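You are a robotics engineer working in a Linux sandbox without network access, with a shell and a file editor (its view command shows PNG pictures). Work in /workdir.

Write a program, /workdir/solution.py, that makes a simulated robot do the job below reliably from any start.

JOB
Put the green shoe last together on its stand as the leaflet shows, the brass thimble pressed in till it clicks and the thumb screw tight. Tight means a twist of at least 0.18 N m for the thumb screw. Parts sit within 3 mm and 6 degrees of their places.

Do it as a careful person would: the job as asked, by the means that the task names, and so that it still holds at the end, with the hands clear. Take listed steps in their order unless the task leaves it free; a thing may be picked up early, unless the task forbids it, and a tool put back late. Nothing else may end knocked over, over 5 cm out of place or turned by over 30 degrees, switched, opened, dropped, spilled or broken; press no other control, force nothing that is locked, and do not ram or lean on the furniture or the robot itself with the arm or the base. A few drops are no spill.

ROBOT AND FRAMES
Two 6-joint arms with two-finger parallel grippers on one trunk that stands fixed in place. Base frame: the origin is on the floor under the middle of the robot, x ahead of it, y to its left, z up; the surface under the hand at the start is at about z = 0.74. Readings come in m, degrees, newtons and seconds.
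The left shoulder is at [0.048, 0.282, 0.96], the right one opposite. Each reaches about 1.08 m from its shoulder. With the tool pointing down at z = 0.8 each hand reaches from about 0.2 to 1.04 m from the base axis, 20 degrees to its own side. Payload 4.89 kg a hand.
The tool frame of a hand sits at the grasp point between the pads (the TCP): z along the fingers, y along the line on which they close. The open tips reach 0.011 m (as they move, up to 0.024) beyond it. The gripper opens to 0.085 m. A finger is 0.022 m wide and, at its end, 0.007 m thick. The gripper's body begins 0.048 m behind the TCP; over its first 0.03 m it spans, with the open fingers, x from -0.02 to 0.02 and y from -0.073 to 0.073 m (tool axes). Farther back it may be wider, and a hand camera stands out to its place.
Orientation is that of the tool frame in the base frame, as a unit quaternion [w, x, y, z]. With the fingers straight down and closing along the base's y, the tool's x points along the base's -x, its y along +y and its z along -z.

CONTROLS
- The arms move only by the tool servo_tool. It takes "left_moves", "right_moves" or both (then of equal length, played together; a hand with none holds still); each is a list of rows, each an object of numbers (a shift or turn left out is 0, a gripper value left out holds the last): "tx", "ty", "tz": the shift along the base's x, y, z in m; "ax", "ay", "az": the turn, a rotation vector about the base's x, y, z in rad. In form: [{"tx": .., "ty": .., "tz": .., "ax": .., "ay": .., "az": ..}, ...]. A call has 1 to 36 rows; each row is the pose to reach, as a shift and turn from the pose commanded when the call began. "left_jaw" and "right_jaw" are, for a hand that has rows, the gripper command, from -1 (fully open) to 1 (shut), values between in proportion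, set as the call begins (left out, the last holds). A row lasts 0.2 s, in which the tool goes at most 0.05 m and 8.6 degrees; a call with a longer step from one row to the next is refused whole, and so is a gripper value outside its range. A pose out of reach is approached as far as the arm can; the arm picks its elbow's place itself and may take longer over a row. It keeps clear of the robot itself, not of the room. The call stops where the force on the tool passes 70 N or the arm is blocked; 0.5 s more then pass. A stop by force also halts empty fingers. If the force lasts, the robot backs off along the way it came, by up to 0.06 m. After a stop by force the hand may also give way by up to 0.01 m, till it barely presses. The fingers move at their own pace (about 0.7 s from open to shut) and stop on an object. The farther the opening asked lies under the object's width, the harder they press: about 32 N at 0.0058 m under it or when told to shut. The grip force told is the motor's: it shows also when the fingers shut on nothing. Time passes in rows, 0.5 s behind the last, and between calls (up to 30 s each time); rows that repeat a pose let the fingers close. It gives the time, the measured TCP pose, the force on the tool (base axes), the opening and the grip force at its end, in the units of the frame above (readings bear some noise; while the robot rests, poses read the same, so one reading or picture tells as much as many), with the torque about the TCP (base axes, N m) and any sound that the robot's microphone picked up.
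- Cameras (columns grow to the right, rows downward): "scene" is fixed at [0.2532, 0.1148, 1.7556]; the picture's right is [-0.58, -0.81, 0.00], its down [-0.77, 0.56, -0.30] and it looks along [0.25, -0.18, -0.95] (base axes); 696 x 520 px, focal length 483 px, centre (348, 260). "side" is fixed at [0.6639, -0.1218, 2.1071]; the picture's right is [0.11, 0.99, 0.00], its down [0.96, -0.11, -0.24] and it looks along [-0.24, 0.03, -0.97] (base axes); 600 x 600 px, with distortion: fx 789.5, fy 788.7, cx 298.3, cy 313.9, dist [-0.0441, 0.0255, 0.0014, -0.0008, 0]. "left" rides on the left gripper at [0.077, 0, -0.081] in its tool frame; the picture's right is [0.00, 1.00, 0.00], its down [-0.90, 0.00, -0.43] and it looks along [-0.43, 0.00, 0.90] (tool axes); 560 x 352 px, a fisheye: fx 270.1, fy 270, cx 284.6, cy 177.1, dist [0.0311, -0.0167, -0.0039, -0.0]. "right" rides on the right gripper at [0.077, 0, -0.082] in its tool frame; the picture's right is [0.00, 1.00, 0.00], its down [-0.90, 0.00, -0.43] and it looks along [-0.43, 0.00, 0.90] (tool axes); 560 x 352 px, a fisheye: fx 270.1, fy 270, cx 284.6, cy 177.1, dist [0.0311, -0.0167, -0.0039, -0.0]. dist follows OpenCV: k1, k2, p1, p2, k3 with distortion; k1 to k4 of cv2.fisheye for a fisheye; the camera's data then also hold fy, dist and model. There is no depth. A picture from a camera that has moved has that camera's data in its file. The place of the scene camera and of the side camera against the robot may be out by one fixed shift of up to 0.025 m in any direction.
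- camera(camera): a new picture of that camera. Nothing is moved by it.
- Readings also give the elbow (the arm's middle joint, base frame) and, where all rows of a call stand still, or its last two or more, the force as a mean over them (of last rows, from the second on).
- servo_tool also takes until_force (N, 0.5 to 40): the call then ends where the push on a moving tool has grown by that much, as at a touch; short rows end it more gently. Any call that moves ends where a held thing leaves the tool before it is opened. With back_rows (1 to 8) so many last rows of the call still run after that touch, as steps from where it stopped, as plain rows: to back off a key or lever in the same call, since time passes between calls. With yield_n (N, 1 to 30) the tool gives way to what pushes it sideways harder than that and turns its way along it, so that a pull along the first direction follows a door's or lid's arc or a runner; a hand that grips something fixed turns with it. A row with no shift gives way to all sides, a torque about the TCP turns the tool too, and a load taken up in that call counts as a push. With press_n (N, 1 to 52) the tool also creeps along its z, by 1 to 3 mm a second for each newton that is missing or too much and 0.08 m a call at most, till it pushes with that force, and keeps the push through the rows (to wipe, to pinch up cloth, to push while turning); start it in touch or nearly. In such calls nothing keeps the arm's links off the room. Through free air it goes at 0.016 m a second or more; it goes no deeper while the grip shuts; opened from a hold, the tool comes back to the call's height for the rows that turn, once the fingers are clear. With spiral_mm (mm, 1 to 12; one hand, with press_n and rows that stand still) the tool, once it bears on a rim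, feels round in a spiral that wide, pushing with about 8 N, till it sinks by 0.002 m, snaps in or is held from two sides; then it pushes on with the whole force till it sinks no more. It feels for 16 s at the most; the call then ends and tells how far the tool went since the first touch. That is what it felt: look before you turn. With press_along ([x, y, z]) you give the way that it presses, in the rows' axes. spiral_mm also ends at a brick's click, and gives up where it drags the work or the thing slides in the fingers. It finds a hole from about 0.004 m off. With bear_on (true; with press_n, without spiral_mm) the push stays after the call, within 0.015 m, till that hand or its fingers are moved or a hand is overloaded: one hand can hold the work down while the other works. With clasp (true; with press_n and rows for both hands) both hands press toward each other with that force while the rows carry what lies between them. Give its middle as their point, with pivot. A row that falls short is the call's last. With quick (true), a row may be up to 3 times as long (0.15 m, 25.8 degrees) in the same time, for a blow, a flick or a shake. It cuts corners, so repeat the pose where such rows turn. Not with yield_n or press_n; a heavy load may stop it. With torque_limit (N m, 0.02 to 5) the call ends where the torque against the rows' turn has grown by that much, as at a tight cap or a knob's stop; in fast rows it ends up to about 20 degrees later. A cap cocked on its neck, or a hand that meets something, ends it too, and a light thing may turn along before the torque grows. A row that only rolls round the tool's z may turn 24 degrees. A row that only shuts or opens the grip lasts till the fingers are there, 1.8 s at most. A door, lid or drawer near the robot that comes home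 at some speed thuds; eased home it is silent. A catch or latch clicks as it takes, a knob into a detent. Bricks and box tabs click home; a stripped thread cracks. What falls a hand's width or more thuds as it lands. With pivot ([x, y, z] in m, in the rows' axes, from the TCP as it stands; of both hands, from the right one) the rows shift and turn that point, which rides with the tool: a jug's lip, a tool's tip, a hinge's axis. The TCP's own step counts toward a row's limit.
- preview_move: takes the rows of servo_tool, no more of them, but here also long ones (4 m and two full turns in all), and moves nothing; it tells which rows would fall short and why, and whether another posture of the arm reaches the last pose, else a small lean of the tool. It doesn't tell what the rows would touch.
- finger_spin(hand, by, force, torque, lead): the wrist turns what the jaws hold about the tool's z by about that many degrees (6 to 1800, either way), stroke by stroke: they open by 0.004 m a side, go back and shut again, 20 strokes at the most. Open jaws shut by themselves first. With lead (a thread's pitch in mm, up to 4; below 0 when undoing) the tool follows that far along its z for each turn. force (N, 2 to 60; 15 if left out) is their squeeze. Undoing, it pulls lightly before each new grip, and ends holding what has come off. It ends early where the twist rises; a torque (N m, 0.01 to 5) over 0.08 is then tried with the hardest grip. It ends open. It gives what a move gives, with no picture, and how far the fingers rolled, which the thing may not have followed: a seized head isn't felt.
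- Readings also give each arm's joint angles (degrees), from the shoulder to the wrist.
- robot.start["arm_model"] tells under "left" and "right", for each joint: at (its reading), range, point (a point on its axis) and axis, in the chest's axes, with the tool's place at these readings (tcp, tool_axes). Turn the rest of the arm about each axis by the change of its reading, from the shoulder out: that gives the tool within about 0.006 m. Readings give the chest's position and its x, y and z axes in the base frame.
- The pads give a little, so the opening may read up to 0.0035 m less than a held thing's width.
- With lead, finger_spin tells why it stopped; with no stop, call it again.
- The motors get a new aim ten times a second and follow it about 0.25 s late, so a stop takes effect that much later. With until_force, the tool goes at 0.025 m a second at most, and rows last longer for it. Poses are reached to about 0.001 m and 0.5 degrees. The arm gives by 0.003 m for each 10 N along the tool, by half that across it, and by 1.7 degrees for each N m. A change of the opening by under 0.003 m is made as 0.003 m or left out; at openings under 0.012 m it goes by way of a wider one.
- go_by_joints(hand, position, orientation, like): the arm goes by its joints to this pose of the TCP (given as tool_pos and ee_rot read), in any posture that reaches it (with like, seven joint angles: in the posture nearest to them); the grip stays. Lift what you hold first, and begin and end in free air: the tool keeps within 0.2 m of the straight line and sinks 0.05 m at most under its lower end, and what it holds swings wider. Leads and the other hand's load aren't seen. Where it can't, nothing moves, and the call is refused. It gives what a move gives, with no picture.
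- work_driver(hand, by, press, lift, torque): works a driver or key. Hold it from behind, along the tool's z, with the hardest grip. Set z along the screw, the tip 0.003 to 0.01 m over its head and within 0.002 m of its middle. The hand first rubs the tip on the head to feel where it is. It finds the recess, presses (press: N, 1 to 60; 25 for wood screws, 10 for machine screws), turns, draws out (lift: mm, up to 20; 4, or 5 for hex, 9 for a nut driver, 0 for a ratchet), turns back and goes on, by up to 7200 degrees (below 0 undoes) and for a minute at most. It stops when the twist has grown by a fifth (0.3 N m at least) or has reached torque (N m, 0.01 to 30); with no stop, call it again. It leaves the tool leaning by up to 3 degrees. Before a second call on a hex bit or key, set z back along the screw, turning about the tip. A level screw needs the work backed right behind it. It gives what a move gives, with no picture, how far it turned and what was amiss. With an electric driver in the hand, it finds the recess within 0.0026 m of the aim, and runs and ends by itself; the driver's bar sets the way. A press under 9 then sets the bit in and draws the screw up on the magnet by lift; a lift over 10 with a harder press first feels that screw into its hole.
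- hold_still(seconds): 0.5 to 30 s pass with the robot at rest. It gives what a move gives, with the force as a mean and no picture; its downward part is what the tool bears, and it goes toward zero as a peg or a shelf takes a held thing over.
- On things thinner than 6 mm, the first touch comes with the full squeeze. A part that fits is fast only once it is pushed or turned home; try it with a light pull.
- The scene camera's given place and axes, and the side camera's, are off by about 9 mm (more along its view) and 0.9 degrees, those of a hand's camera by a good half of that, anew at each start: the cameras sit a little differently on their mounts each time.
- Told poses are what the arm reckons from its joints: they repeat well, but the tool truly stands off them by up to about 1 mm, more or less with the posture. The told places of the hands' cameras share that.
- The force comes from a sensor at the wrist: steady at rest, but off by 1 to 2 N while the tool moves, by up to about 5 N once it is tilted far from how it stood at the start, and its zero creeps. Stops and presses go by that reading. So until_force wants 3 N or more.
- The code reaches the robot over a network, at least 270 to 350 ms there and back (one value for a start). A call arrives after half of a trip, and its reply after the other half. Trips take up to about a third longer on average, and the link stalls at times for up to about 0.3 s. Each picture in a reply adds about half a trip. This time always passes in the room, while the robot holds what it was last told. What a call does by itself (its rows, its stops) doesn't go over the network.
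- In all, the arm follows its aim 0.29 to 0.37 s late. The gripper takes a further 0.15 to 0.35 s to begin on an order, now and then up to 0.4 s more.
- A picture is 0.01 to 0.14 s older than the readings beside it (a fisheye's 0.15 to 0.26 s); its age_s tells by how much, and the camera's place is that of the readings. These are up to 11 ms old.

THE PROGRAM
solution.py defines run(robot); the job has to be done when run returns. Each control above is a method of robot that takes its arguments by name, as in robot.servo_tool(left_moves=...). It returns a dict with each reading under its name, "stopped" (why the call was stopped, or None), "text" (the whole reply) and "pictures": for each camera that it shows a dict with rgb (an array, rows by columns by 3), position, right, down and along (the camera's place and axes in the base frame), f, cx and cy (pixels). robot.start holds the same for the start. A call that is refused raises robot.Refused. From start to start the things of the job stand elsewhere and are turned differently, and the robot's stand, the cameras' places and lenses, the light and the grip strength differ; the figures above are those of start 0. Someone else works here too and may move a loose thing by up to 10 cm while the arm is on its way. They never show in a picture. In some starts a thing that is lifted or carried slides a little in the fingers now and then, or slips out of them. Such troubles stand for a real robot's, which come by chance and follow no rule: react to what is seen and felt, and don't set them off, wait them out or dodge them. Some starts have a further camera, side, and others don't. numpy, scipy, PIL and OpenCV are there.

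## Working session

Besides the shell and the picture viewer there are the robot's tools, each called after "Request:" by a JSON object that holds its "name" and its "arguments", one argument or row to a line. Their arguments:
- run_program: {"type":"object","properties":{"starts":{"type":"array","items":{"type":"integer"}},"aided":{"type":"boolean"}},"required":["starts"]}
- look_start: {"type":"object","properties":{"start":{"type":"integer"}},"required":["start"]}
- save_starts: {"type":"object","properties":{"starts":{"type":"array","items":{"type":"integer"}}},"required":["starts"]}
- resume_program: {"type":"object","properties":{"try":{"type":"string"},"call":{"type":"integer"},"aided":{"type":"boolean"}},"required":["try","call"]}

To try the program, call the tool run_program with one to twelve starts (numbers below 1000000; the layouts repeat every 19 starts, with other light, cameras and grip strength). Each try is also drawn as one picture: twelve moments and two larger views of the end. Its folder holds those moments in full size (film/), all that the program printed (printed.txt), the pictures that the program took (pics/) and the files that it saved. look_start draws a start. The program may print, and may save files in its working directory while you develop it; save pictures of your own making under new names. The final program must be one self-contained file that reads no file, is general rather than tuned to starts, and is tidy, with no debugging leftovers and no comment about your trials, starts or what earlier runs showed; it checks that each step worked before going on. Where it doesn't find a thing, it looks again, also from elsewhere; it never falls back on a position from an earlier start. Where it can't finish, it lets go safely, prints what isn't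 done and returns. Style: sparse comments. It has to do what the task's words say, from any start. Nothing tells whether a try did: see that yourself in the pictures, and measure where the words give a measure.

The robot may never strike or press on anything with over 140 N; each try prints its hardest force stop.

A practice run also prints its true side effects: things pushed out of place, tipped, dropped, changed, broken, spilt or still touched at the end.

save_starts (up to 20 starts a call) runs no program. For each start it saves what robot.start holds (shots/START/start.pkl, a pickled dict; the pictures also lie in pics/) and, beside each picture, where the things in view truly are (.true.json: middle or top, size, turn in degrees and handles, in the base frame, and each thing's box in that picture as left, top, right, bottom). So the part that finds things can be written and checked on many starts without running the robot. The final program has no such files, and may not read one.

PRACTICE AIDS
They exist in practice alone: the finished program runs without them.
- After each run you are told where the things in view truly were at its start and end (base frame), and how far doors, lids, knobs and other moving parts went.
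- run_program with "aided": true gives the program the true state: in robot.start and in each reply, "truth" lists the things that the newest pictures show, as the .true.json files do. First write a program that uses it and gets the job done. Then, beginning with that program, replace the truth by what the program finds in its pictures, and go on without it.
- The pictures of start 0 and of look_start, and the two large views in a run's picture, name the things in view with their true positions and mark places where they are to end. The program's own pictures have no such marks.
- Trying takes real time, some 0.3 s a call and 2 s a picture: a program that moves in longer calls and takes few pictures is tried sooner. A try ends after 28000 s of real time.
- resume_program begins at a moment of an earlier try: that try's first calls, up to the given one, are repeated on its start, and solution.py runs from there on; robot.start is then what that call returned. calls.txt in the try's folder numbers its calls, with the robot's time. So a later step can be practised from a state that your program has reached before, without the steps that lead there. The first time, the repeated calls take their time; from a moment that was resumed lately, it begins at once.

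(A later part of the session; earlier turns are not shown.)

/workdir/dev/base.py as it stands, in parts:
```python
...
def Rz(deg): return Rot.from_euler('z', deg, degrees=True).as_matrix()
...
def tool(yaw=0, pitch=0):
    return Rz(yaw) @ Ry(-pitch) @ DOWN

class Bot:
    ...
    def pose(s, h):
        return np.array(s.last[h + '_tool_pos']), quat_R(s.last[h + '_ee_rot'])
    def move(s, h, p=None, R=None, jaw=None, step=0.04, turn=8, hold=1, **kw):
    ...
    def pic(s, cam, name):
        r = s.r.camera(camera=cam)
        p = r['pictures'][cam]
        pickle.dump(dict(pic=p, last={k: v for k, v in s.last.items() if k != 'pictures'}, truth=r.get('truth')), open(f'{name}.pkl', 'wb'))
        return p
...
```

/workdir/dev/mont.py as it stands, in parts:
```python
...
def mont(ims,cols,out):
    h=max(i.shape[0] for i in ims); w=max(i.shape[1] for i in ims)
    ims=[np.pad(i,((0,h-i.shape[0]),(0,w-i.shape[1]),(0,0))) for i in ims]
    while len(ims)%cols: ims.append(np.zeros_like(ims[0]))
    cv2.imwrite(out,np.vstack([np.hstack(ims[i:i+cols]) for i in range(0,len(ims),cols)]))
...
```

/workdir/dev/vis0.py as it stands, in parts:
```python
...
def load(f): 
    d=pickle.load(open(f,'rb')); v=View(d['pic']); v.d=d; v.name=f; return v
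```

```bash
cd /workdir; cat dev/cal0.py dev/cal1.py dev/loft.py dev/e4.py dev/mont.py
```

```text
import sys; sys.path.insert(0,'dev')
from vis0 import *
from scipy.interpolate import CubicSpline
from scipy.optimize import least_squares
r='runs/004_start12'
S=flat(0.502,-0.113,0.758,-172)
V=[load(f'{r}/stand_{i}.pkl') for i in range(9)]+[load(f'{r}/pins_{i}.pkl') for i in range(8)]
xs=np.arange(-0.07,0.07,0.0005); ys=np.arange(-0.14,0.14,0.0005)
o=V[0].ortho(S,xs,ys).mean(2)
m=(gaussian_filter(o,1)-gaussian_filter(o,5)>5).astype(np.uint8)
n,l=cv2.connectedComponents(1-m,connectivity=4); inside=(l==l[280,140]).astype(np.uint8)
inside=cv2.morphologyEx(inside,cv2.MORPH_CLOSE,np.ones((9,9)))
inside=cv2.dilate(inside,cv2.getStructuringElement(2,(7,7)))
c=max(cv2.findContours(inside,0,1)[0],key=len)[:,0].astype(float)
c=gaussian_filter1d(c,5,axis=0,mode='wrap'); c=np.c_[xs[0]+c[:,0]*0.0005,ys[0]+c[:,1]*0.0005]
s=np.r_[0,np.cumsum(np.linalg.norm(np.diff(np.r_[c,c[:1]],axis=0),axis=1))]
N=56
C=np.c_[[np.interp(np.arange(N)*s[-1]/N,s[:-1],c[:,k]) for k in (0,1)]].T
def curve(C,t):
    sp=CubicSpline(np.arange(N+1),np.r_[C,C[:1]],bc_type='periodic'); p=sp(t); d=sp(t,1); d/=np.linalg.norm(d,axis=1)[:,None]
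    return p,np.c_[d[:,1],-d[:,0]]
tt=np.arange(0,N,0.25)
X=np.zeros(6); dz=0
def ridge(v,P,Nn,w):
    uv=v.proj(P); n=v.proj(P+np.c_[-Nn[:,1],Nn[:,0],0*Nn[:,0]]*1e-3)-uv; n=np.c_[n[:,1],-n[:,0]]; n/=np.linalg.norm(n,axis=1)[:,None]
    ts=np.arange(-w-4,w+4.01,0.25); q=uv[:,None]+n[:,None]*ts[None,:,None]
    pr=map_coordinates(v.gray,[q[...,1],q[...,0]],order=1)
    R=-gaussian_filter1d(pr,5,axis=1,order=2)[:,16:-16]; i=R[:,1:-1].argmax(1)+1; a=np.arange(len(i))
    d=(R[a,i-1]-R[a,i+1])/(2*(R[a,i-1]-2*R[a,i]+R[a,i+1])-1e-9)
    off=ts[16:-16][i]+0.25*np.clip(d,-1,1)
    ok=(R[a,i]>0.35*np.percentile(R[a,i],70))&(uv[:,0]>8)&(uv[:,0]<550)&(uv[:,1]>5)&(uv[:,1]<215)
    return uv+n*off[:,None],n,ok
for it,w in enumerate([8,6,4,3,2,2,2]):
    p,nn=curve(C,tt); obs=[]
    for v in V:
        v.T=v.told@exp6(X)
        obs.append(ridge(v,ap(S,np.c_[p,0*tt+dz]),nn@S[:2,:2].T,w))
    _,N0=curve(C,np.arange(N))
    def res(x):
        p,_=curve(C+N0*x[7:,None],tt); P=ap(S,np.c_[p,0*tt+x[6]]); out=[]
        for v,(q,n,ok) in zip(V,obs):
            v.T=v.told@exp6(x[:6]); out.append(((v.proj(P)-q)*n).sum(1)[ok])
        res.parts=out
        return np.concatenate(out+[x[7:]*10])
    f=least_squares(res,np.r_[X,dz,np.zeros(N)],loss='cauchy',f_scale=0.4 if it>1 else 1.5,x_scale=1e-3,max_nfev=15)
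    X=f.x[:6]; dz=f.x[6]; C=C+N0*f.x[7:,None]; res(np.r_[X,dz,np.zeros(N)])
    print(it,(X[:3]*1e3).round(2),np.degrees(X[3:]).round(2),round(dz*1e3,2),np.median(np.abs(f.fun)).round(3))
print([np.median(np.abs(o)).round(2) for o in res.parts])
for v in V: v.T=v.told@exp6(X)
from mont import mont
xs=np.arange(-0.07,0.07,0.0002); ys=np.arange(-0.14,0.14,0.0002)
O=np.median([v.ortho(S,xs,ys,dz) for v in V[:9]],axis=0).astype(np.uint8)
g=O.astype(float)[...,0]
def edge(pr,t): 
    d=np.abs(gaussian_filter1d(pr,3,order=1)); return t[d.argmax()]
for y in (-0.1,-0.06,0.05,0.11):
    row=g[np.abs(ys-y)<0.004].mean(0); print('y',y,edge(row[:100],xs[:100]).round(4),edge(row[-100:],xs[-100:]).round(4))
for x in (-0.04,0.04):
    col=g[:,np.abs(xs-x)<0.004].mean(1); print('x',x,edge(col[:100],ys[:100]).round(4),edge(col[-80:],ys[-80:]).round(4))
pickle.dump(dict(X=X,dz=dz,C=C,S=S),open('dev/cal0.pkl','wb'))
cv2.imwrite('view/a.png',np.rot90(O)[...,::-1])
import sys; sys.path.insert(0,'dev')
from vis0 import *
from scipy.interpolate import CubicSpline
from scipy.optimize import least_squares
c0=pickle.load(open('dev/cal0.pkl','rb')); C=c0['C']; N=len(C)
src=open('dev/cal0.py').read()
exec(src[src.index('def curve'):src.index('tt=np')]); exec(src[src.index('def ridge'):src.index('for it,w')])
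sets=[([load(f'runs/004_start12/stand_{i}.pkl') for i in range(1,9)]+[load(f'runs/004_start12/pins_{i}.pkl') for i in range(8)],flat(0.502,-0.113,0.76,-172)),
      ([load(f'runs/005_start9/stand_{i}.pkl') for i in range(13)],flat(0.566,-0.155,0.76,173))]
tt=np.arange(0,N,0.25)
x=np.zeros(24+N)
def SS(S,y): return S@exp6(y)
for it,w in enumerate([10,6,4,3,2,2]):
    p,nn=curve(C,tt); obs=[]
    for k,(V,S) in enumerate(sets):
        Sk=SS(S,x[12*k+6:12*k+12])
        for v in V:
            v.T=v.told@exp6(x[12*k:12*k+6]); v.o=ridge(v,ap(Sk,np.c_[p,0*tt]),nn@Sk[:2,:2].T,w)
    _,N0=curve(C,np.arange(N))
    def res(x):
        p,_=curve(C+N0*x[24:,None],tt); out=[]
        for k,(V,S) in enumerate(sets):
            P=ap(SS(S,x[12*k+6:12*k+12]),np.c_[p,0*tt])
            for v in V:
                q,n,ok=v.o; v.T=v.told@exp6(x[12*k:12*k+6]); out.append(((v.proj(P)-q)*n).sum(1)[ok])
        res.parts=out
        return np.concatenate(out+[x[24:]*(30 if it>1 else 3000)])
    f=least_squares(res,x,loss='cauchy',f_scale=0.3 if it>1 else 1.5,x_scale=1e-3,max_nfev=25)
    x=f.x.copy(); C=C+N0*x[24:,None]; x[24:]=0; res(x)
    print(it,[((x[6*k:6*k+3]*1e3).round(2).tolist(),np.degrees(x[6*k+3:6*k+6]).round(2).tolist()) for k in range(4)],np.median(np.abs(f.fun)).round(3))
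print([float(np.median(np.abs(o)).round(2)) for o in res.parts])
xs=np.arange(-0.07,0.07,0.0002); ys=np.arange(-0.14,0.14,0.0002)
def edge(pr,t): 
    d=np.abs(gaussian_filter1d(pr,3,order=1)); return t[d.argmax()]
for k,(V,S) in enumerate(sets):
  Sk=SS(S,x[12*k+6:12*k+12])
  for v in V:
    g=v.ortho(Sk,xs,ys).astype(float)[...,0]; c=ap(inv(Sk),v.T[:3,3])
    o=[]
    for y in (-0.09,0.05):
        row=g[np.abs(ys-y)<0.004].mean(0); o+=[edge(row[:100],xs[:100]) if c[0]>-0.05 else np.nan,edge(row[-100:],xs[-100:]) if c[0]<0.05 else np.nan]
    col=g[:,np.abs(xs)<0.02].mean(1); o+=[edge(col[:100],ys[:100])if c[1]>-0.12 else np.nan,edge(col[-80:],ys[-80:]) if c[1]<0.12 else np.nan]
    v.e=o
  print(np.nanmedian([v.e for v in V],axis=0).round(4))
print(curve(C,tt)[0].min(0),curve(C,tt)[0].max(0))
pickle.dump(dict(x=x,C=C,S=[SS(S,x[12*k+6:12*k+12]) for k,(V,S) in enumerate(sets)]),open('dev/cal1.pkl','wb'))
import sys; sys.path.insert(0,'dev')
from vis0 import *
from mont import mont
from scipy.interpolate import CubicSpline
from scipy.optimize import least_squares
c=pickle.load(open('dev/cal1.pkl','rb')); X12=c['x'][:6]; X9=c['x'][12:18]
C=c['C']; C=np.c_[C[:,0]-0.0013+0.0079*C[:,1],C[:,1]-0.0079*C[:,0]]
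sp=CubicSpline(np.arange(len(C)+1),np.r_[C,C[:1]],bc_type='periodic'); O=sp(np.arange(0,len(C),0.02))
Y=np.array([-110,-109,-106.5,-102,-96,-88,-79,-68,-56,-43,-30,-21,-12,-4,4,12,20,27,36,46,56,66,76,85,93,99,104,107.5,109.3,110])*1e-3
def lr(y):
    y=np.clip(y,O[:,1].min()+1e-4,O[:,1].max()-1e-4)
    i=np.where(np.diff(np.sign(np.r_[O[:,1],O[0,1]]-y))!=0)[0]; return O[i,0].min(),O[i,0].max()
LR0=np.array([lr(y) for y in Y])
H0=np.interp(Y,[-.11,-.105,-.09,0,.027,.06,.09,.105,.11],[.05,.057,.06,.06,.043,.033,.027,.022,.018])
TL=np.array([0,.05,.14,.28,.44,.6,.75,.87,.95,1.])
YK=np.array([-.11,-.075,-.03,0,.027,.065,.11])
P0=np.array([np.interp(TL,[0,.15,.5,.8,1],[.93,1,.92,.72,.4]) for _ in YK])
nY=len(Y)
def unpack(x):
    i=0; o=[]
    for n,sh in ((2*nY,(nY,2)),(nY,(nY,)),(nY,(nY,)),(P0.size,P0.shape),(len(YK),(len(YK),)),(6,(6,))):
        o.append(x[i:i+n].reshape(sh)); i+=n
    return o,x[i:]
def ring(m,y,lo=None,hi=None):
    LR,H,Z0,P,LEAN,cut=m
    l,r,h,z0=[np.interp(y,Y,a) for a in (LR[:,0],LR[:,1],H,Z0)]
    k=np.interp(y,YK,np.arange(len(YK))); k0=min(int(k),len(YK)-2); p=(P[k0]*(k0+1-k)+P[k0+1]*(k-k0))
    z=z0+TL*(h-z0); zz=np.clip(z,lo if lo is not None else -1,hi if hi is not None else 1); t=(zz-z0)/(h-z0)
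    w=np.interp(t,TL,p)*(r-l)/2; cx=(l+r)/2+np.interp(y,YK,LEAN)*t
    return np.c_[np.r_[cx+w,(cx-w)[::-1]],np.full(2*len(z),y),np.r_[zz,zz[::-1]]]
def slabs(m,ys,lo=None,hi=None):
    R=[ring(m,y,lo,hi) for y in ys]; return [np.r_[a,b] for a,b in zip(R,R[1:])]
def solids(m,name):
    cut=m[5]; deck=cut[0]
    if name=='heel': return np.array(slabs(m,list(Y[:10])+[cut[1]]))
    if name=='instep': return np.array(slabs(m,[cut[2]]+list(Y[11:17])+[cut[3]],lo=deck))
    return np.array(slabs(m,[cut[4]]+list(Y[11:17])+[cut[5]],hi=deck)+slabs(m,[cut[5]]+list(Y[18:])))
def contour(v,T,S,gap=4):
    uv=v.proj(ap(T,S)); mask=np.zeros((352,560),np.uint8); out=[]
    for k,p in enumerate(uv):
        h=cv2.convexHull(p.astype(np.float32),returnPoints=False)[:,0]
        cv2.fillConvexPoly(mask,np.round(p[h]*16).astype(np.int32),1,shift=4)
        for i,j in zip(h,np.roll(h,-1)):
            d=p[j]-p[i]; L=np.hypot(*d)
            if L<1.2: continue
            n=max(1,int(round(L/gap)))
            for f in (np.arange(n)+.5)/n: out.append((k,i,j,f,d[1]/L,-d[0]/L,*(p[i]+f*d)))
    o=np.array(out); n=o[:,4:6]; q=o[:,6:]
    t=np.round(q+1.8*n).astype(int); ok=(t[:,0]>6)&(t[:,0]<553)&(t[:,1]>4)&(t[:,1]<212)
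    ok[ok]&=mask[t[ok,1],t[ok,0]]==0
    o=o[ok]; return o[:,:3].astype(int),o[:,3],o[:,4:6],o[:,6:]
def pts(S,idx,f): return S[idx[:,0],idx[:,1]]*(1-f[:,None])+S[idx[:,0],idx[:,2]]*f[:,None]
def step(img,q,n,w):
    ts=np.arange(-w-3,w+3.01,0.5); s=q[:,None]+n[:,None]*ts[None,:,None]; tg=np.c_[-n[:,1],n[:,0]][:,None]
    pr=sum(map_coordinates(img,[(s+a*tg)[...,1],(s+a*tg)[...,0]],order=1,mode='nearest') for a in (-1.2,0,1.2))/3
    R=-gaussian_filter1d(pr,2,axis=1,order=1)[:,5:-5]*2; i=R[:,1:-1].argmax(1)+1; a=np.arange(len(i))
    d=(R[a,i-1]-R[a,i+1])/(2*(R[a,i-1]-2*R[a,i]+R[a,i+1])-1e-9)
    off=ts[5:-5][i]+0.5*np.clip(d,-1,1)
    return q+n*off[:,None],R[a,i]*(np.abs(d)<=0.5)
def views(run,name,idx,X):
    V=[load(f'{run}/{name}_{i}.pkl') for i in idx]
    for v in V:
        v.T=v.told@exp6(X); f=v.rgb.astype(np.float32); v.g=(f[...,1]-0.7*f[...,0]-0.3*f[...,2])/(f.mean(2)+60)
    return V
def place(cx,cy,yaw,c): return flat(cx,cy,0.7395,yaw)@T_of(p=-np.array(c))
r9='runs/005_start9'; r12='runs/004_start12'
sets=[('fore',views(r12,'fore',[0,1,2,3,4,5,6,7,9,10,11,12,13,14],X12),place(0.378,-0.429,-25,(-.002,.04,0))),
      ('fore',views(r9,'fore',[0,1,2,3,5,6,8,9,10,11,12,13,15,16,17,18],X9),place(0.405,-0.356,118,(-.002,.04,0))),
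      ('heel',views(r9,'heel',range(19),X9),place(0.371,0.068,-58,(0,-.065,0))),
      ('instep',views(r9,'instep',range(17),X9),place(0.528,0.072,-174,(0,-.0015,.033)))]
def skip(name,P):
    if name=='heel': return (P[:,1]>-0.04)&(np.abs(P[:,0])<0.021)&(P[:,2]<0.045)
    if name=='fore': return (P[:,1]<-0.027)&(np.abs(P[:,0]-0.003)<0.015)
    return P[:,0]>9
if __name__=='__main__':
  x0=np.r_[LR0.ravel(),H0,np.zeros(nY),P0.ravel(),np.zeros(len(YK)),[.033,-.03,-.03,.027,-.03,.027],np.zeros(4*len(sets))]; x=x0.copy()
  def pose(T,e): return T@exp6([e[0],e[1],e[2],0,0,e[3]])
  for it,w in enumerate([9,7,5,4,3,2.5,2,2]):
    m,e=unpack(x)
    for k,(name,V,T) in enumerate(sets):
        S=solids(m,name)
        for v in V:
            idx,f,n,q=contour(v,pose(T,e[4*k:]),S); t,s=step(v.g,q,n,w); ok=(s>0.012)&~skip(name,pts(S,idx,f))
            v.o=idx[ok],f[ok],n[ok],t[ok]
    def res(x):
        m,e=unpack(x); out=[]; SS={n:solids(m,n) for n in ('fore','heel','instep')}
        for k,(name,V,T) in enumerate(sets):
            Tk=pose(T,e[4*k:])
            for v in V:
                idx,f,n,t=v.o; v.r=((v.proj(ap(Tk,pts(SS[name],idx,f)))-t)*n).sum(1); out.append(v.r)
        LR,H,Z0,P,LEAN,cut=m; d=LR-LR0
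        sl=np.diff(H)/np.diff(Y); ps=np.diff(P,axis=1)/np.diff(TL)
        reg=[d.ravel()*500,np.diff(d,axis=0).ravel()*1500,np.diff(sl)*np.interp(np.abs(Y[1:-1]),[.085,.105],[4,.4]),Z0*np.interp(Y,[-.11,-.1,.05,.07],[500,5000,5000,100]),np.diff(Z0,2)*1000,
             np.diff(ps,axis=1).ravel()*0.5,np.diff(P,axis=0).ravel()*6,(P[:,2]-1)*100,LEAN*500,(cut-x0[-4*len(sets)-6:-4*len(sets)])*1000,e[2::4]*3000]
        res.n=sum(map(len,out)); return np.concatenate(out+reg)
    for _ in range(2):
        r=res(x); J=np.array([(res(x+1e-6*b)-r)/1e-6 for b in np.eye(len(x))]).T
        W=np.ones(len(r)); W[:res.n]=1/(1+(r[:res.n]/(0.25*w))**2)
        x=x-np.linalg.solve(J.T@(J*W[:,None])+1e-3*np.eye(len(x)),J.T@(W*r))
    r=res(x); print(it,res.n,np.median(np.abs(r[:res.n])).round(3),[float(np.median(np.abs(np.concatenate([v.r for v in V]))).round(2)) for _,V,_ in sets],flush=True)
  m,e=unpack(x); np.set_printoptions(suppress=True,linewidth=200,precision=2)
  print(np.c_[Y,LR0,m[0],m[1],m[2]]*1e3); print(m[3]); print(m[4]*1e3,m[5]*1e3); print(e.reshape(-1,4)*1e3)
  pickle.dump(dict(m=m,poses=[pose(T,e[4*k:]) for k,(_,_,T) in enumerate(sets)],O=O),open('dev/loft.pkl','wb'))

def run(robot):
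    b = Bot(robot)
    T = {t['name']: t for t in robot.start['truth']}
    for h in ('left', 'right'):
        p, _ = b.pose(h)
        b.move(h, [p[0] - 0.04, p[1], max(p[2], 1.06)], tool())
    b.move('left', [0.4, 0.55, 1.06], tool())
    h = 'right'
    for i, (x, y) in enumerate([(0.62, -0.38), (0.62, -0.12), (0.62, 0.12), (0.40, 0.12), (0.40, -0.12), (0.40, -0.38)]):
        b.move(h, [x, y, 1.045], tool(0, -10))
        b.pic(h, f'survey_{i}')
    s = np.array(T['last stand']['centre'])
    for i, (yaw, pitch, z) in enumerate([(0, 0, 0.91), (-80, -15, 0.92), (-80, 15, 0.90), (0, -20, 0.88), (80, 15, 0.90), (80, -15, 0.92)]):
        R = tool(yaw, pitch)
        along = R @ np.array([-0.43, 0, 0.903])
        c = np.r_[s[:2], 0.76] - along * 0.25
        b.move(h, c - R @ [0.077, 0, -0.081], R, hold=2)
        b.pic(h, f'stand_{i}')
    for n in ('last forepart', 'last heel', 'instep block', 'last thimble', 'thumb screw'):
        r = robot.camera(camera='scene') if False else None
        c = np.array(T[n]['centre'])
        yaw = (T[n]['yaw'] + 180) % 180 - 90
        for i, y in enumerate((yaw, yaw - 70 * np.sign(yaw + 1e-6))):
            b.move(h, [c[0], c[1], 0.845], tool(y, 0), hold=2)
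            b.pic(h, f'{n.split()[1]}_{i}')
    b.move(h, [0.45, -0.2, 0.95], tool())
import pickle,cv2,numpy as np,sys
def mont(ims,cols,out):
    h=max(i.shape[0] for i in ims); w=max(i.shape[1] for i in ims)
    ims=[np.pad(i,((0,h-i.shape[0]),(0,w-i.shape[1]),(0,0))) for i in ims]
    while len(ims)%cols: ims.append(np.zeros_like(ims[0]))
    cv2.imwrite(out,np.vstack([np.hstack(ims[i:i+cols]) for i in range(0,len(ims),cols)]))
def crop(run,name,idx,w,h,s):
    o=[]
    for i in idx:
        im=pickle.load(open(f'{run}/{name}_{i}.pkl','rb'))['pic']['rgb']
        c=im[max(0,177-h):177+h,285-w:285+w][::-1,::-1,::-1]
        c=np.clip(255*(c/255.)**0.75,0,255).astype(np.uint8)
        c=cv2.resize(c,None,fx=s,fy=s,interpolation=cv2.INTER_CUBIC)
        cv2.putText(c,f'{name}{i}',(5,20),0,0.6,(0,0,255),2); o.append(c)
    return o
```

View /workdir/start0/pics/000_scene.png

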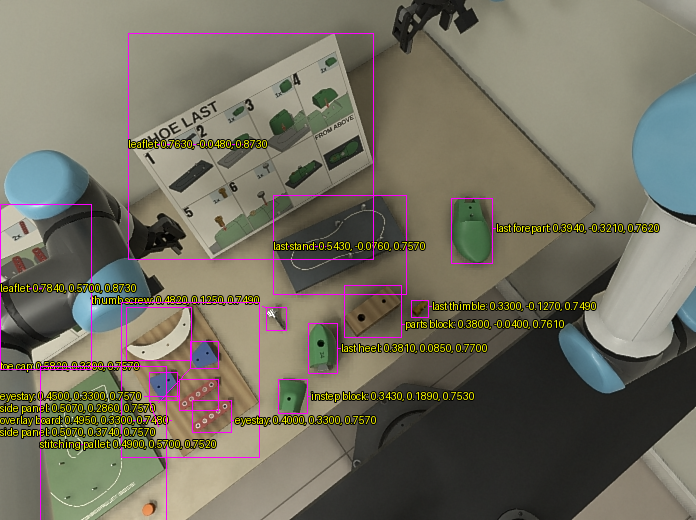

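```bash
cd /workdir; cat dev/loft2.py; python -c "
import pickle,sys
sys.path.insert(0,'dev')
d=pickle.load(open('runs/006_start19/forepart_0.pkl','rb'))
for t in d['truth']: print(t)
print({k:v for k,v in d['pic'].items() if k!='rgb'})
print(d['last'])
from mont import mont
ims=[pickle.load(open(f'runs/006_start19/{n}.pkl','rb'))['pic']['rgb'][...,::-1] for n in ['survey_0','survey_1','survey_2','survey_3','survey_4','survey_5','forepart_0','heel_0','block_0','thimble_0','screw_0','stand_0']]
mont(ims,3,'view/a.png')
"
```

```text
import sys; sys.path.insert(0,'dev')
import loft
from loft import *
L1=pickle.load(open('dev/loft.pkl','rb'))
TL=np.array([0,.06,.2,.38,.55,.7,.82,.91,.97,1.])
def unpack(x):
    i=0; o=[]
    for n,sh in ((2*nY,(nY,2)),(nY,(nY,)),(nY,(nY,)),(len(YK),(len(YK),)),(len(YK),(len(YK),)),(7,(7,))):
        o.append(x[i:i+n].reshape(sh)); i+=n
    return o,x[i:]
def ring(m,y,lo=None,hi=None):
    LR,H,Z0,NN,BEV,cut=m
    l,r,h,z0=[np.interp(y,Y,a) for a in (LR[:,0],LR[:,1],H,Z0)]; n=np.interp(y,YK,NN)
    a=z0 if lo is None else lo; b=min(h-1e-4,cut[6] if hi is None else hi)
    z=a+TL*(b-a); t=(z-z0)/(h-z0)
    w=(1-t**n)**(1/n)*(r-l)/2; cx=(l+r)/2
    if lo is None: w[0]*=1-np.interp(y,YK,BEV)
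    return np.c_[np.r_[cx+w,(cx-w)[::-1]],np.full(2*len(z),y),np.r_[z,z[::-1]]]
loft.ring=ring
def handmask(v,gap=0.085):
    Tt=v.told@inv(T_of(np.array([[0,-.903,-.43],[1,0,0],[0,-.43,.903]]),(.077,0,-.082))); m=np.zeros((352,560),np.uint8); m[305:]=1
    for s in (1,-1):
        for (x,y0,y1,z0,z1) in ((.012,0,.012,-.03,.012),(.019,-.012,.035,-.06,-.022)):
            P=np.array([[a,s*(gap/2+b),c] for a in (-x,x) for b in (y0,y1) for c in (z0,z1)])
            cv2.fillConvexPoly(m,cv2.convexHull(np.round(v.proj(ap(Tt,P))).astype(np.int32)),1)
    return cv2.dilate(m,np.ones((11,11)))
src=open('dev/loft.py').read(); src=src[src.index('def contour'):src.index('def pts')].replace('<212','<345').replace("    o=o[ok]","    ok[ok]&=v.hand[t[ok,1],t[ok,0]]==0\n    o=o[ok]"); exec(src)
for _,V,_ in sets:
    for v in V: v.hand=handmask(v); v.T0=v.T.copy()
def pose(T,e): return T@exp6([e[0],e[1],e[2],0,0,e[3]])
if __name__=='__main__':
  m=L1['m']; H=m[1].copy(); H[3:15]+=0.005
  x0=np.r_[m[0].ravel(),H,m[2],np.full(len(YK),2.2),np.full(len(YK),.02),[.034,-.0305,-.0305,.0265,-.0305,.0265,.060],np.zeros(4*len(sets))]; x=x0.copy()
  PP=L1['poses']
  for it,w in enumerate([4,3,2.5,2,2,2,2,2,2,2,2,2]):
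    m,e=unpack(x)
    for k,(name,V,_) in enumerate(sets):
        S=solids(m,name); Tk=pose(PP[k],e[4*k:])
        for v in V:
            idx,f,n,q=contour(v,Tk,S); t,s=step(v.g,q,n,w); ok=(s>0.012)&~skip(name,pts(S,idx,f))
            v.o=idx[ok],f[ok],n[ok],t[ok]; P=ap(Tk,pts(S,idx[ok],f[ok]))
            if it>0:
                def rv(d):
                    v.T=v.T0@T_of(p=d); return np.r_[((v.proj(P)-t[ok])*n[ok]).sum(1)*0.5,d/np.array([.0005,.0005,.0002])]
                v.dd=least_squares(rv,np.zeros(3),loss='cauchy',f_scale=0.5,x_scale=1e-3).x; rv(v.dd)
    def res(x):
        m,e=unpack(x); out=[]; SS={n:solids(m,n) for n in ('fore','heel','instep')}
        for k,(name,V,_) in enumerate(sets):
            Tk=pose(PP[k],e[4*k:])
            for v in V:
                idx,f,n,t=v.o; v.r=((v.proj(ap(Tk,pts(SS[name],idx,f)))-t)*n).sum(1); out.append(v.r)
        LR,H,Z0,NN,BEV,cut=m; d=LR-LR0
        sl=np.diff(H)/np.diff(Y)
        reg=[d.ravel()*1500,np.diff(d,axis=0).ravel()*2500,np.diff(sl)*np.interp(np.abs(Y[1:-1]),[.085,.105],[4,.4]),Z0*np.interp(Y,[-.11,-.1,.05,.07],[2000,9000,9000,100]),np.diff(Z0,2)*1000,
             np.diff(NN)*3,np.diff(BEV)*30,BEV*10,(cut-x0[-4*len(sets)-7:-4*len(sets)])*1000,e[2::4]*1500,[(cut[1]+cut[4]-2*cut[2])*5000]]
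        res.n=sum(map(len,out)); return np.concatenate(out+reg)
    for _ in range(2):
        r=res(x); J=np.array([(res(x+1e-6*b)-r)/1e-6 for b in np.eye(len(x))]).T
        W=np.ones(len(r)); W[:res.n]=1/(1+(r[:res.n]/(0.25*w))**2)
        x=x-np.linalg.solve(J.T@(J*W[:,None])+1e-3*np.eye(len(x)),J.T@(W*r))
    r=res(x); print(it,res.n,np.median(np.abs(r[:res.n])).round(3),[float(np.median(np.abs(np.concatenate([v.r for v in V]))).round(2)) for _,V,_ in sets],flush=True)
  m,e=unpack(x); np.set_printoptions(suppress=True,linewidth=200,precision=2)
  print((np.c_[Y,m[0]-LR0,m[1],m[2]]*1e3).T.round(1)); print(m[3],m[4]); print(m[5]*1e3); print(e.reshape(-1,4)*1e3)
  print([np.std([v.dd for v in V],axis=0)*1e3 for _,V,_ in sets])
  pickle.dump(dict(m=m,poses=[pose(PP[k],e[4*k:]) for k in range(4)],O=O,cams=[[v.T for v in V] for _,V,_ in sets]),open('dev/loft2.pkl','wb'))
{'name': 'last stand', 'centre': [0.543, -0.075, 0.757], 'size': [0.12, 0.26, 0.034], 'yaw': 170.0, 'tilt': 0, 'foot_top_z': [0.74, 0.774]}
{'name': 'last forepart', 'centre': [0.394, -0.321, 0.762], 'size': [0.083, 0.14, 0.043], 'yaw': 54.0, 'tilt': 0, 'foot_top_z': [0.74, 0.783]}
{'name': 'last heel', 'centre': [0.381, 0.085, 0.77], 'size': [0.058, 0.09, 0.06], 'yaw': 62.0, 'tilt': 0, 'foot_top_z': [0.74, 0.8]}
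{'name': 'instep block', 'centre': [0.343, 0.189, 0.753], 'size': [0.056, 0.057, 0.027], 'yaw': -136.0, 'tilt': 0, 'foot_top_z': [0.74, 0.767]}
{'name': 'last thimble', 'centre': [0.33, -0.127, 0.749], 'size': [0.021, 0.02, 0.035], 'yaw': -171.0, 'tilt': 82, 'foot_top_z': [0.737, 0.761]}
{'name': 'thumb screw', 'centre': [0.482, 0.125, 0.749], 'size': [0.026, 0.026, 0.05], 'yaw': -180.0, 'tilt': 75, 'foot_top_z': [0.73, 0.768]}
{'name': 'parts block', 'centre': [0.38, -0.04, 0.761], 'size': [0.11, 0.044, 0.042], 'yaw': -90.0, 'tilt': 0, 'foot_top_z': [0.74, 0.782]}
{'name': 'clamp button', 'centre': [0.33, 0.51, 0.746], 'size': [0.02, 0.02, 0.013], 'yaw': -90.0, 'tilt': 0, 'foot_top_z': [0.74, 0.753]}
{'name': 'stitching pallet', 'centre': [0.49, 0.57, 0.752], 'size': [0.236, 0.236, 0.024], 'yaw': -90.0, 'tilt': 0, 'foot_top_z': [0.74, 0.764]}
{'name': 'side panel', 'centre': [0.507, 0.374, 0.757], 'size': [0.042, 0.051, 0.002], 'yaw': 90.0, 'tilt': 0, 'foot_top_z': [0.756, 0.758]}
{'name': 'eyestay', 'centre': [0.4, 0.33, 0.757], 'size': [0.018, 0.082, 0.002], 'yaw': 0.0, 'tilt': 0, 'foot_top_z': [0.756, 0.758]}
{'name': 'eyestay', 'centre': [0.45, 0.33, 0.757], 'size': [0.018, 0.082, 0.002], 'yaw': 0.0, 'tilt': 0, 'foot_top_z': [0.756, 0.758]}
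{'name': 'overlay board', 'centre': [0.495, 0.33, 0.748], 'size': [0.17, 0.25, 0.016], 'yaw': -90.0, 'tilt': 0, 'foot_top_z': [0.74, 0.756]}
{'name': 'toe cap', 'centre': [0.582, 0.33, 0.757], 'size': [0.142, 0.059, 0.002], 'yaw': -90.0, 'tilt': 0, 'foot_top_z': [0.756, 0.758]}
{'name': 'mesh vamp', 'centre': [0.49, 0.82, 0.759], 'size': [0.196, 0.185, 0.004], 'yaw': -90.0, 'tilt': 0, 'foot_top_z': [0.757, 0.761]}
{'name': 'side panel', 'centre': [0.507, 0.286, 0.757], 'size': [0.042, 0.051, 0.002], 'yaw': -90.0, 'tilt': 0, 'foot_top_z': [0.756, 0.758]}
{'position': array([ 0.3324, -0.2762,  0.9272]), 'right': array([5.873e-01, 8.094e-01, 7.000e-04]), 'down': array([ 0.7322, -0.5316,  0.4258]), 'along': array([ 0.3451, -0.2495, -0.9048]), 'f': 270.1, 'cx': 284.6, 'cy': 177.1, 'fy': 270.0, 'dist': array([ 0.0311, -0.0167, -0.0039, -0.    ]), 'model': 'fisheye', 'age_s': 0.183}
{'stopped': None, 'text': "clock: 47.9\nleft_tool_pos: [0.3992, 0.5504, 1.06]\nleft_ee_rot: [0.0, 0.0, 1.0, 0.0]\nleft_ft_force: [-0.3, -0.3, -0.4]\nleft_mean force: [0.02, -0.21, -0.2]\nleft_moment: [0.05, -0.04, 0.0]\nleft_finger_gap: 0.0853\nleft_gripper_force: 0.0\nleft_joint angles: [-42.7, -20.7, 0.0, 118.8, 98.1, 90.0, -42.6]\nleft_elbow: [-0.0459, 0.3131, 1.358]\nright_tool_pos: [0.3941, -0.321, 0.8445]\nright_ee_rot: [-0.002, 0.308, 0.951, 0.001]\nright_ft_force: [0.2, -0.1, 0.2]\nright_mean force: [-0.19, -0.68, 0.1]\nright_moment: [0.0, 0.04, 0.0]\nright_finger_gap: 0.0853\nright_gripper_force: 0.1\nright_joint angles: [-6.2, -4.6, 0.0, 143.8, 139.1, 89.8, 29.7]\nright_elbow: [0.0269, -0.4089, 1.384]\nright joints allow a turn about the tool's z of: [140.0, -200.0]\nchest position: [-0.0, 0.0001, 0.96]\nchest axes: [[1.0, 0.0, 0.0], [0.0, 1.0, 0.0], [0.0, 0.0, 1.0]]", 'clock': 47.9, 'left_tool_pos':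 [0.3992, 0.5504, 1.06], 'left_ee_rot': [0.0, 0.0, 1.0, 0.0], 'left_ft_force': [-0.3, -0.3, -0.4], 'left_mean force': [0.02, -0.21, -0.2], 'left_moment': [0.05, -0.04, 0.0], 'left_finger_gap': 0.0853, 'left_gripper_force': 0.0, 'left_joint angles': [-42.7, -20.7, 0.0, 118.8, 98.1, 90.0, -42.6], 'left_elbow': [-0.0459, 0.3131, 1.358], 'right_tool_pos': [0.3941, -0.321, 0.8445], 'right_ee_rot': [-0.002, 0.308, 0.951, 0.001], 'right_ft_force': [0.2, -0.1, 0.2], 'right_mean force': [-0.19, -0.68, 0.1], 'right_moment': [0.0, 0.04, 0.0], 'right_finger_gap': 0.0853, 'right_gripper_force': 0.1, 'right_joint angles': [-6.2, -4.6, 0.0, 143.8, 139.1, 89.8, 29.7], 'right_elbow': [0.0269, -0.4089, 1.384], "right joints allow a turn about the tool's z of": [140.0, -200.0], 'chest position': [-0.0, 0.0001, 0.96], 'chest axes': [[1.0, 0.0, 0.0], [0.0, 1.0, 0.0], [0.0, 0.0, 1.0]], 'truth': [{'name': 'last stand', 'centre': [0.543, -0.075, 0.757], 'size': [0.12, 0.26, 0.034], 'yaw': 170.0, 'tilt': 0, 'foot_top_z': [0.74, 0.774]}, {'name': 'last forepart', 'centre': [0.394, -0.321, 0.762], 'size': [0.083, 0.14, 0.043], 'yaw': 54.0, 'tilt': 0, 'foot_top_z': [0.74, 0.783]}, {'name': 'last heel', 'centre': [0.381, 0.085, 0.77], 'size': [0.058, 0.09, 0.06], 'yaw': 62.0, 'tilt': 0, 'foot_top_z': [0.74, 0.8]}, {'name': 'instep block', 'centre': [0.343, 0.189, 0.753], 'size': [0.056, 0.057, 0.027], 'yaw': -136.0, 'tilt': 0, 'foot_top_z': [0.74, 0.767]}, {'name': 'last thimble', 'centre': [0.33, -0.127, 0.749], 'size': [0.021, 0.02, 0.035], 'yaw': -171.0, 'tilt': 82, 'foot_top_z': [0.737, 0.761]}, {'name': 'thumb screw', 'centre': [0.482, 0.125, 0.749], 'size': [0.026, 0.026, 0.05], 'yaw': -180.0, 'tilt': 75, 'foot_top_z': [0.73, 0.768]}, {'name': 'parts block', 'centre': [0.38, -0.04, 0.761], 'size':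 [0.11, 0.044, 0.042], 'yaw': -90.0, 'tilt': 0, 'foot_top_z': [0.74, 0.782]}, {'name': 'clamp button', 'centre': [0.33, 0.51, 0.746], 'size': [0.02, 0.02, 0.013], 'yaw': -90.0, 'tilt': 0, 'foot_top_z': [0.74, 0.753]}, {'name': 'stitching pallet', 'centre': [0.49, 0.57, 0.752], 'size': [0.236, 0.236, 0.024], 'yaw': -90.0, 'tilt': 0, 'foot_top_z': [0.74, 0.764]}, {'name': 'side panel', 'centre': [0.507, 0.374, 0.757], 'size': [0.042, 0.051, 0.002], 'yaw': 90.0, 'tilt': 0, 'foot_top_z': [0.756, 0.758]}, {'name': 'eyestay', 'centre': [0.4, 0.33, 0.757], 'size': [0.018, 0.082, 0.002], 'yaw': 0.0, 'tilt': 0, 'foot_top_z': [0.756, 0.758]}, {'name': 'eyestay', 'centre': [0.45, 0.33, 0.757], 'size': [0.018, 0.082, 0.002], 'yaw': 0.0, 'tilt': 0, 'foot_top_z': [0.756, 0.758]}, {'name': 'overlay board', 'centre': [0.495, 0.33, 0.748], 'size': [0.17, 0.25, 0.016], 'yaw': -90.0, 'tilt': 0, 'foot_top_z': [0.74, 0.756]}, {'name': 'toe cap', 'centre': [0.582, 0.33, 0.757], 'size': [0.142, 0.059, 0.002], 'yaw': -90.0, 'tilt': 0, 'foot_top_z': [0.756, 0.758]}, {'name': 'mesh vamp', 'centre': [0.49, 0.82, 0.759], 'size': [0.196, 0.185, 0.004], 'yaw': -90.0, 'tilt': 0, 'foot_top_z': [0.757, 0.761]}, {'name': 'side panel', 'centre': [0.507, 0.286, 0.757], 'size': [0.042, 0.051, 0.002], 'yaw': -90.0, 'tilt': 0, 'foot_top_z': [0.756, 0.758]}]}
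```

View /workdir/view/a.png

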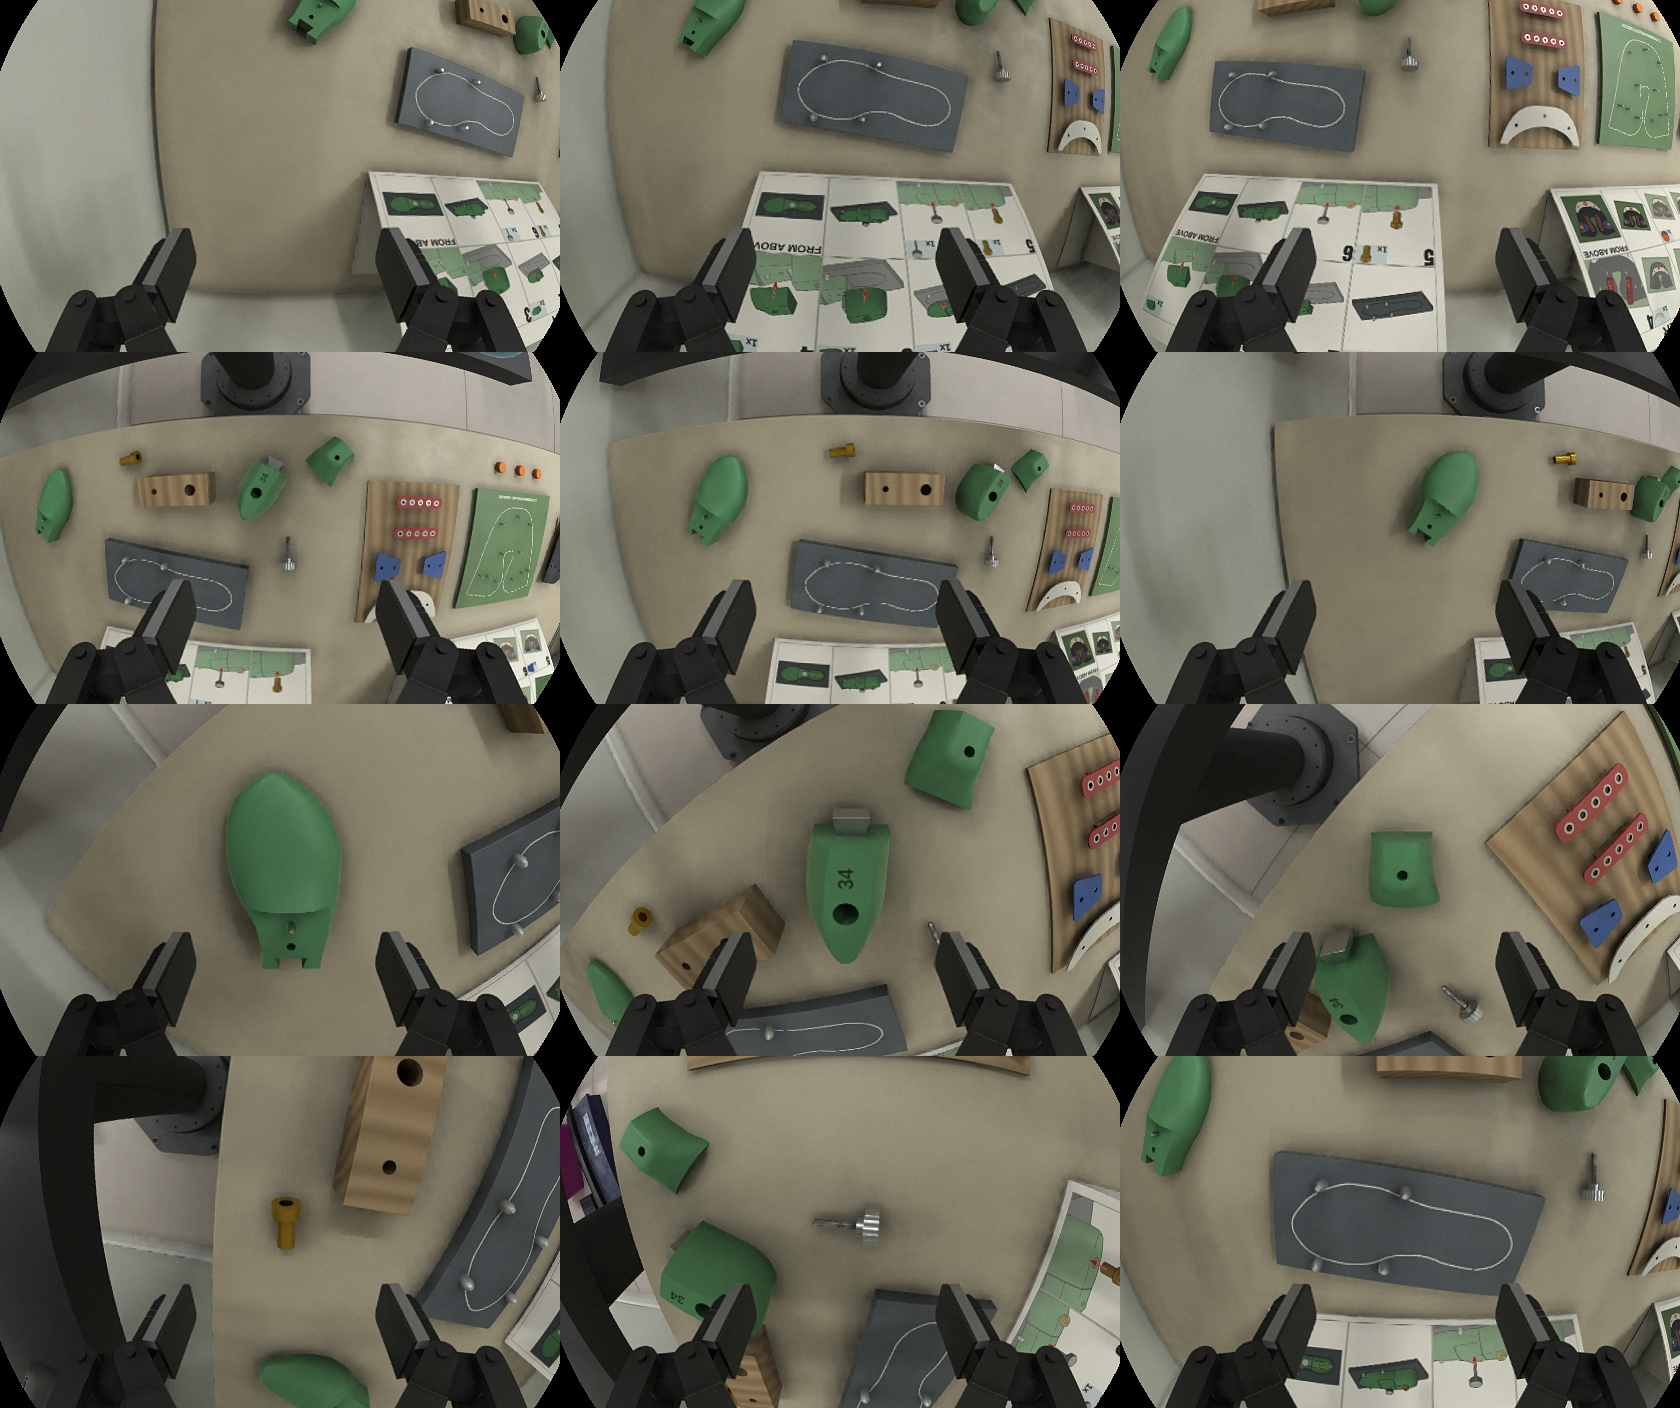

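```bash
cd /workdir; python - <<'E'
import json,glob
s={}
for f in sorted(glob.glob('shots/*/pics/*.true.json')+glob.glob('shots/*/*.true.json')):
    d=json.load(open(f))
    for t in (d if isinstance(d,list) else d.get('things',[])):
        if 'last' in t['name'] or 'instep' in t['name'] or 'screw' in t['name']: s.setdefault(t['name'],set()).add(tuple(t['size']))
print(s)
E
cat > dev/m1.py <<'E'

def flat(x,y,z,yaw):
    T=np.eye(4); T[:3,:3]=Rz(yaw); T[:3,3]=x,y,z; return T
def ap(T,p): return T[:3,:3]@np.array(p,float)+T[:3,3]
def jaw(g): return float(np.clip(1-2*g/0.085,-1,1))
def reach(g): return 0.024-0.05715*(1-np.sqrt(1-((g/2-0.005)/0.05715)**2))
def wrap(a): return (a+180)%360-180
def say(b,tag):
    l=b.last; print(tag,l['right_tool_pos'],'F',l['right_ft_force'],'M',l['right_moment'],'gap',l['right_finger_gap'],l['right_gripper_force'],[x for x in l['text'].split('\n') if not x.startswith(('left','right_','chest','clock','right joints'))])
def run(robot):
    b = Bot(robot); h='right'
    T = {t['name']: t for t in robot.start['truth']}
    for hh in ('left', 'right'):
        p, _ = b.pose(hh)
        b.move(hh, [p[0] - 0.04, p[1], max(p[2], 1.06)], tool())
    b.move('left', [0.4, 0.55, 1.06], tool())
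    b.move(h,[0.55,-0.45,0.9],tool())
    for g in (0.085,0.07,0.05,0.025,0.0):
        b.move(h,[0.55,-0.45,0.775],tool(),jaw=jaw(g),hold=4); say(b,'above')
        b.move(h,[0.55,-0.45,0.74],tool(),step=0.001,until_force=3); say(b,f'touch {g} pred {0.74+reach(g):.4f}')
    b.move(h,[0.55,-0.45,0.9],tool(),jaw=-1)
    st=T['last stand']; S=flat(*st['centre'][:2],0.7595,st['yaw'])
    for name,c,g,w in (('last forepart',(-.002,.04,0),(0.004,-0.014,0.010),0.053),('last heel',(0,-.065,0),(0,-0.064,0.022),0.054),('instep block',(0,-.0015,.033),(0.0035,-0.008,0.0355),0.046)):
        t=T[name]; P=flat(*t['centre'][:2],0.74,t['yaw']); P[:3,3]=ap(P,-np.array(c))
        side=-90 if abs(wrap(t['yaw']-90))<120 else 90
        G=ap(P,g)+[0,0,reach(w)]; R=tool(wrap(t['yaw']+side)); n=name.split()[1]
        b.move(h,[G[0],G[1],0.9],tool(wrap(t['yaw']+side)/2)); b.move(h,[G[0],G[1],0.85],R,jaw=jaw(w+0.022),hold=2); b.pic(h,n+'_hover')
        b.move(h,G+[0,0,0.03],R); b.move(h,G,R,step=0.005,until_force=8,hold=2); say(b,'down'); b.pic(h,n+'_down')
        b.move(h,None,None,jaw=1,hold=5); say(b,'shut'); b.pic(h,n+'_shut')
        b.move(h,G+[0,0,0.02],R,step=0.005,hold=3); say(b,'lift'); b.pic(h,n+'_lift')
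        b.move(h,G+[0,0,0.1],R)
        G=ap(S,g)+[0,0,reach(w)]; R=tool(wrap(st['yaw']+side))
        b.move(h,[G[0],G[1],0.9],tool(0)); b.move(h,[G[0],G[1],0.9],R)
        b.move(h,G+[0,0,0.04],R,hold=3); say(b,'over'); b.pic(h,n+'_over')
        b.move(h,G-[0,0,0.004],R,step=0.002,until_force=6); say(b,f'placed want {G.round(4)}'); b.pic(h,n+'_placed')
        if b.pose(h)[0][2]>G[2]+0.002:
            b.move(h,None,None,hold=3,press_n=10,spiral_mm=4); say(b,'spiral'); b.pic(h,n+'_spiral')
        b.move(h,None,None,jaw=jaw(w+0.015),hold=4); say(b,'open')
        b.move(h,[G[0],G[1],0.9],R,hold=2); b.pic(h,n+'_after')
E
cat dev/base.py dev/m1.py > solution.py
```

```text
{'last stand': {(0.12, 0.26, 0.034)}, 'last forepart': {(0.083, 0.14, 0.043)}, 'last heel': {(0.058, 0.09, 0.06)}, 'instep block': {(0.056, 0.057, 0.027)}, 'last thimble': {(0.021, 0.02, 0.035)}, 'thumb screw': {(0.026, 0.026, 0.05)}}
```

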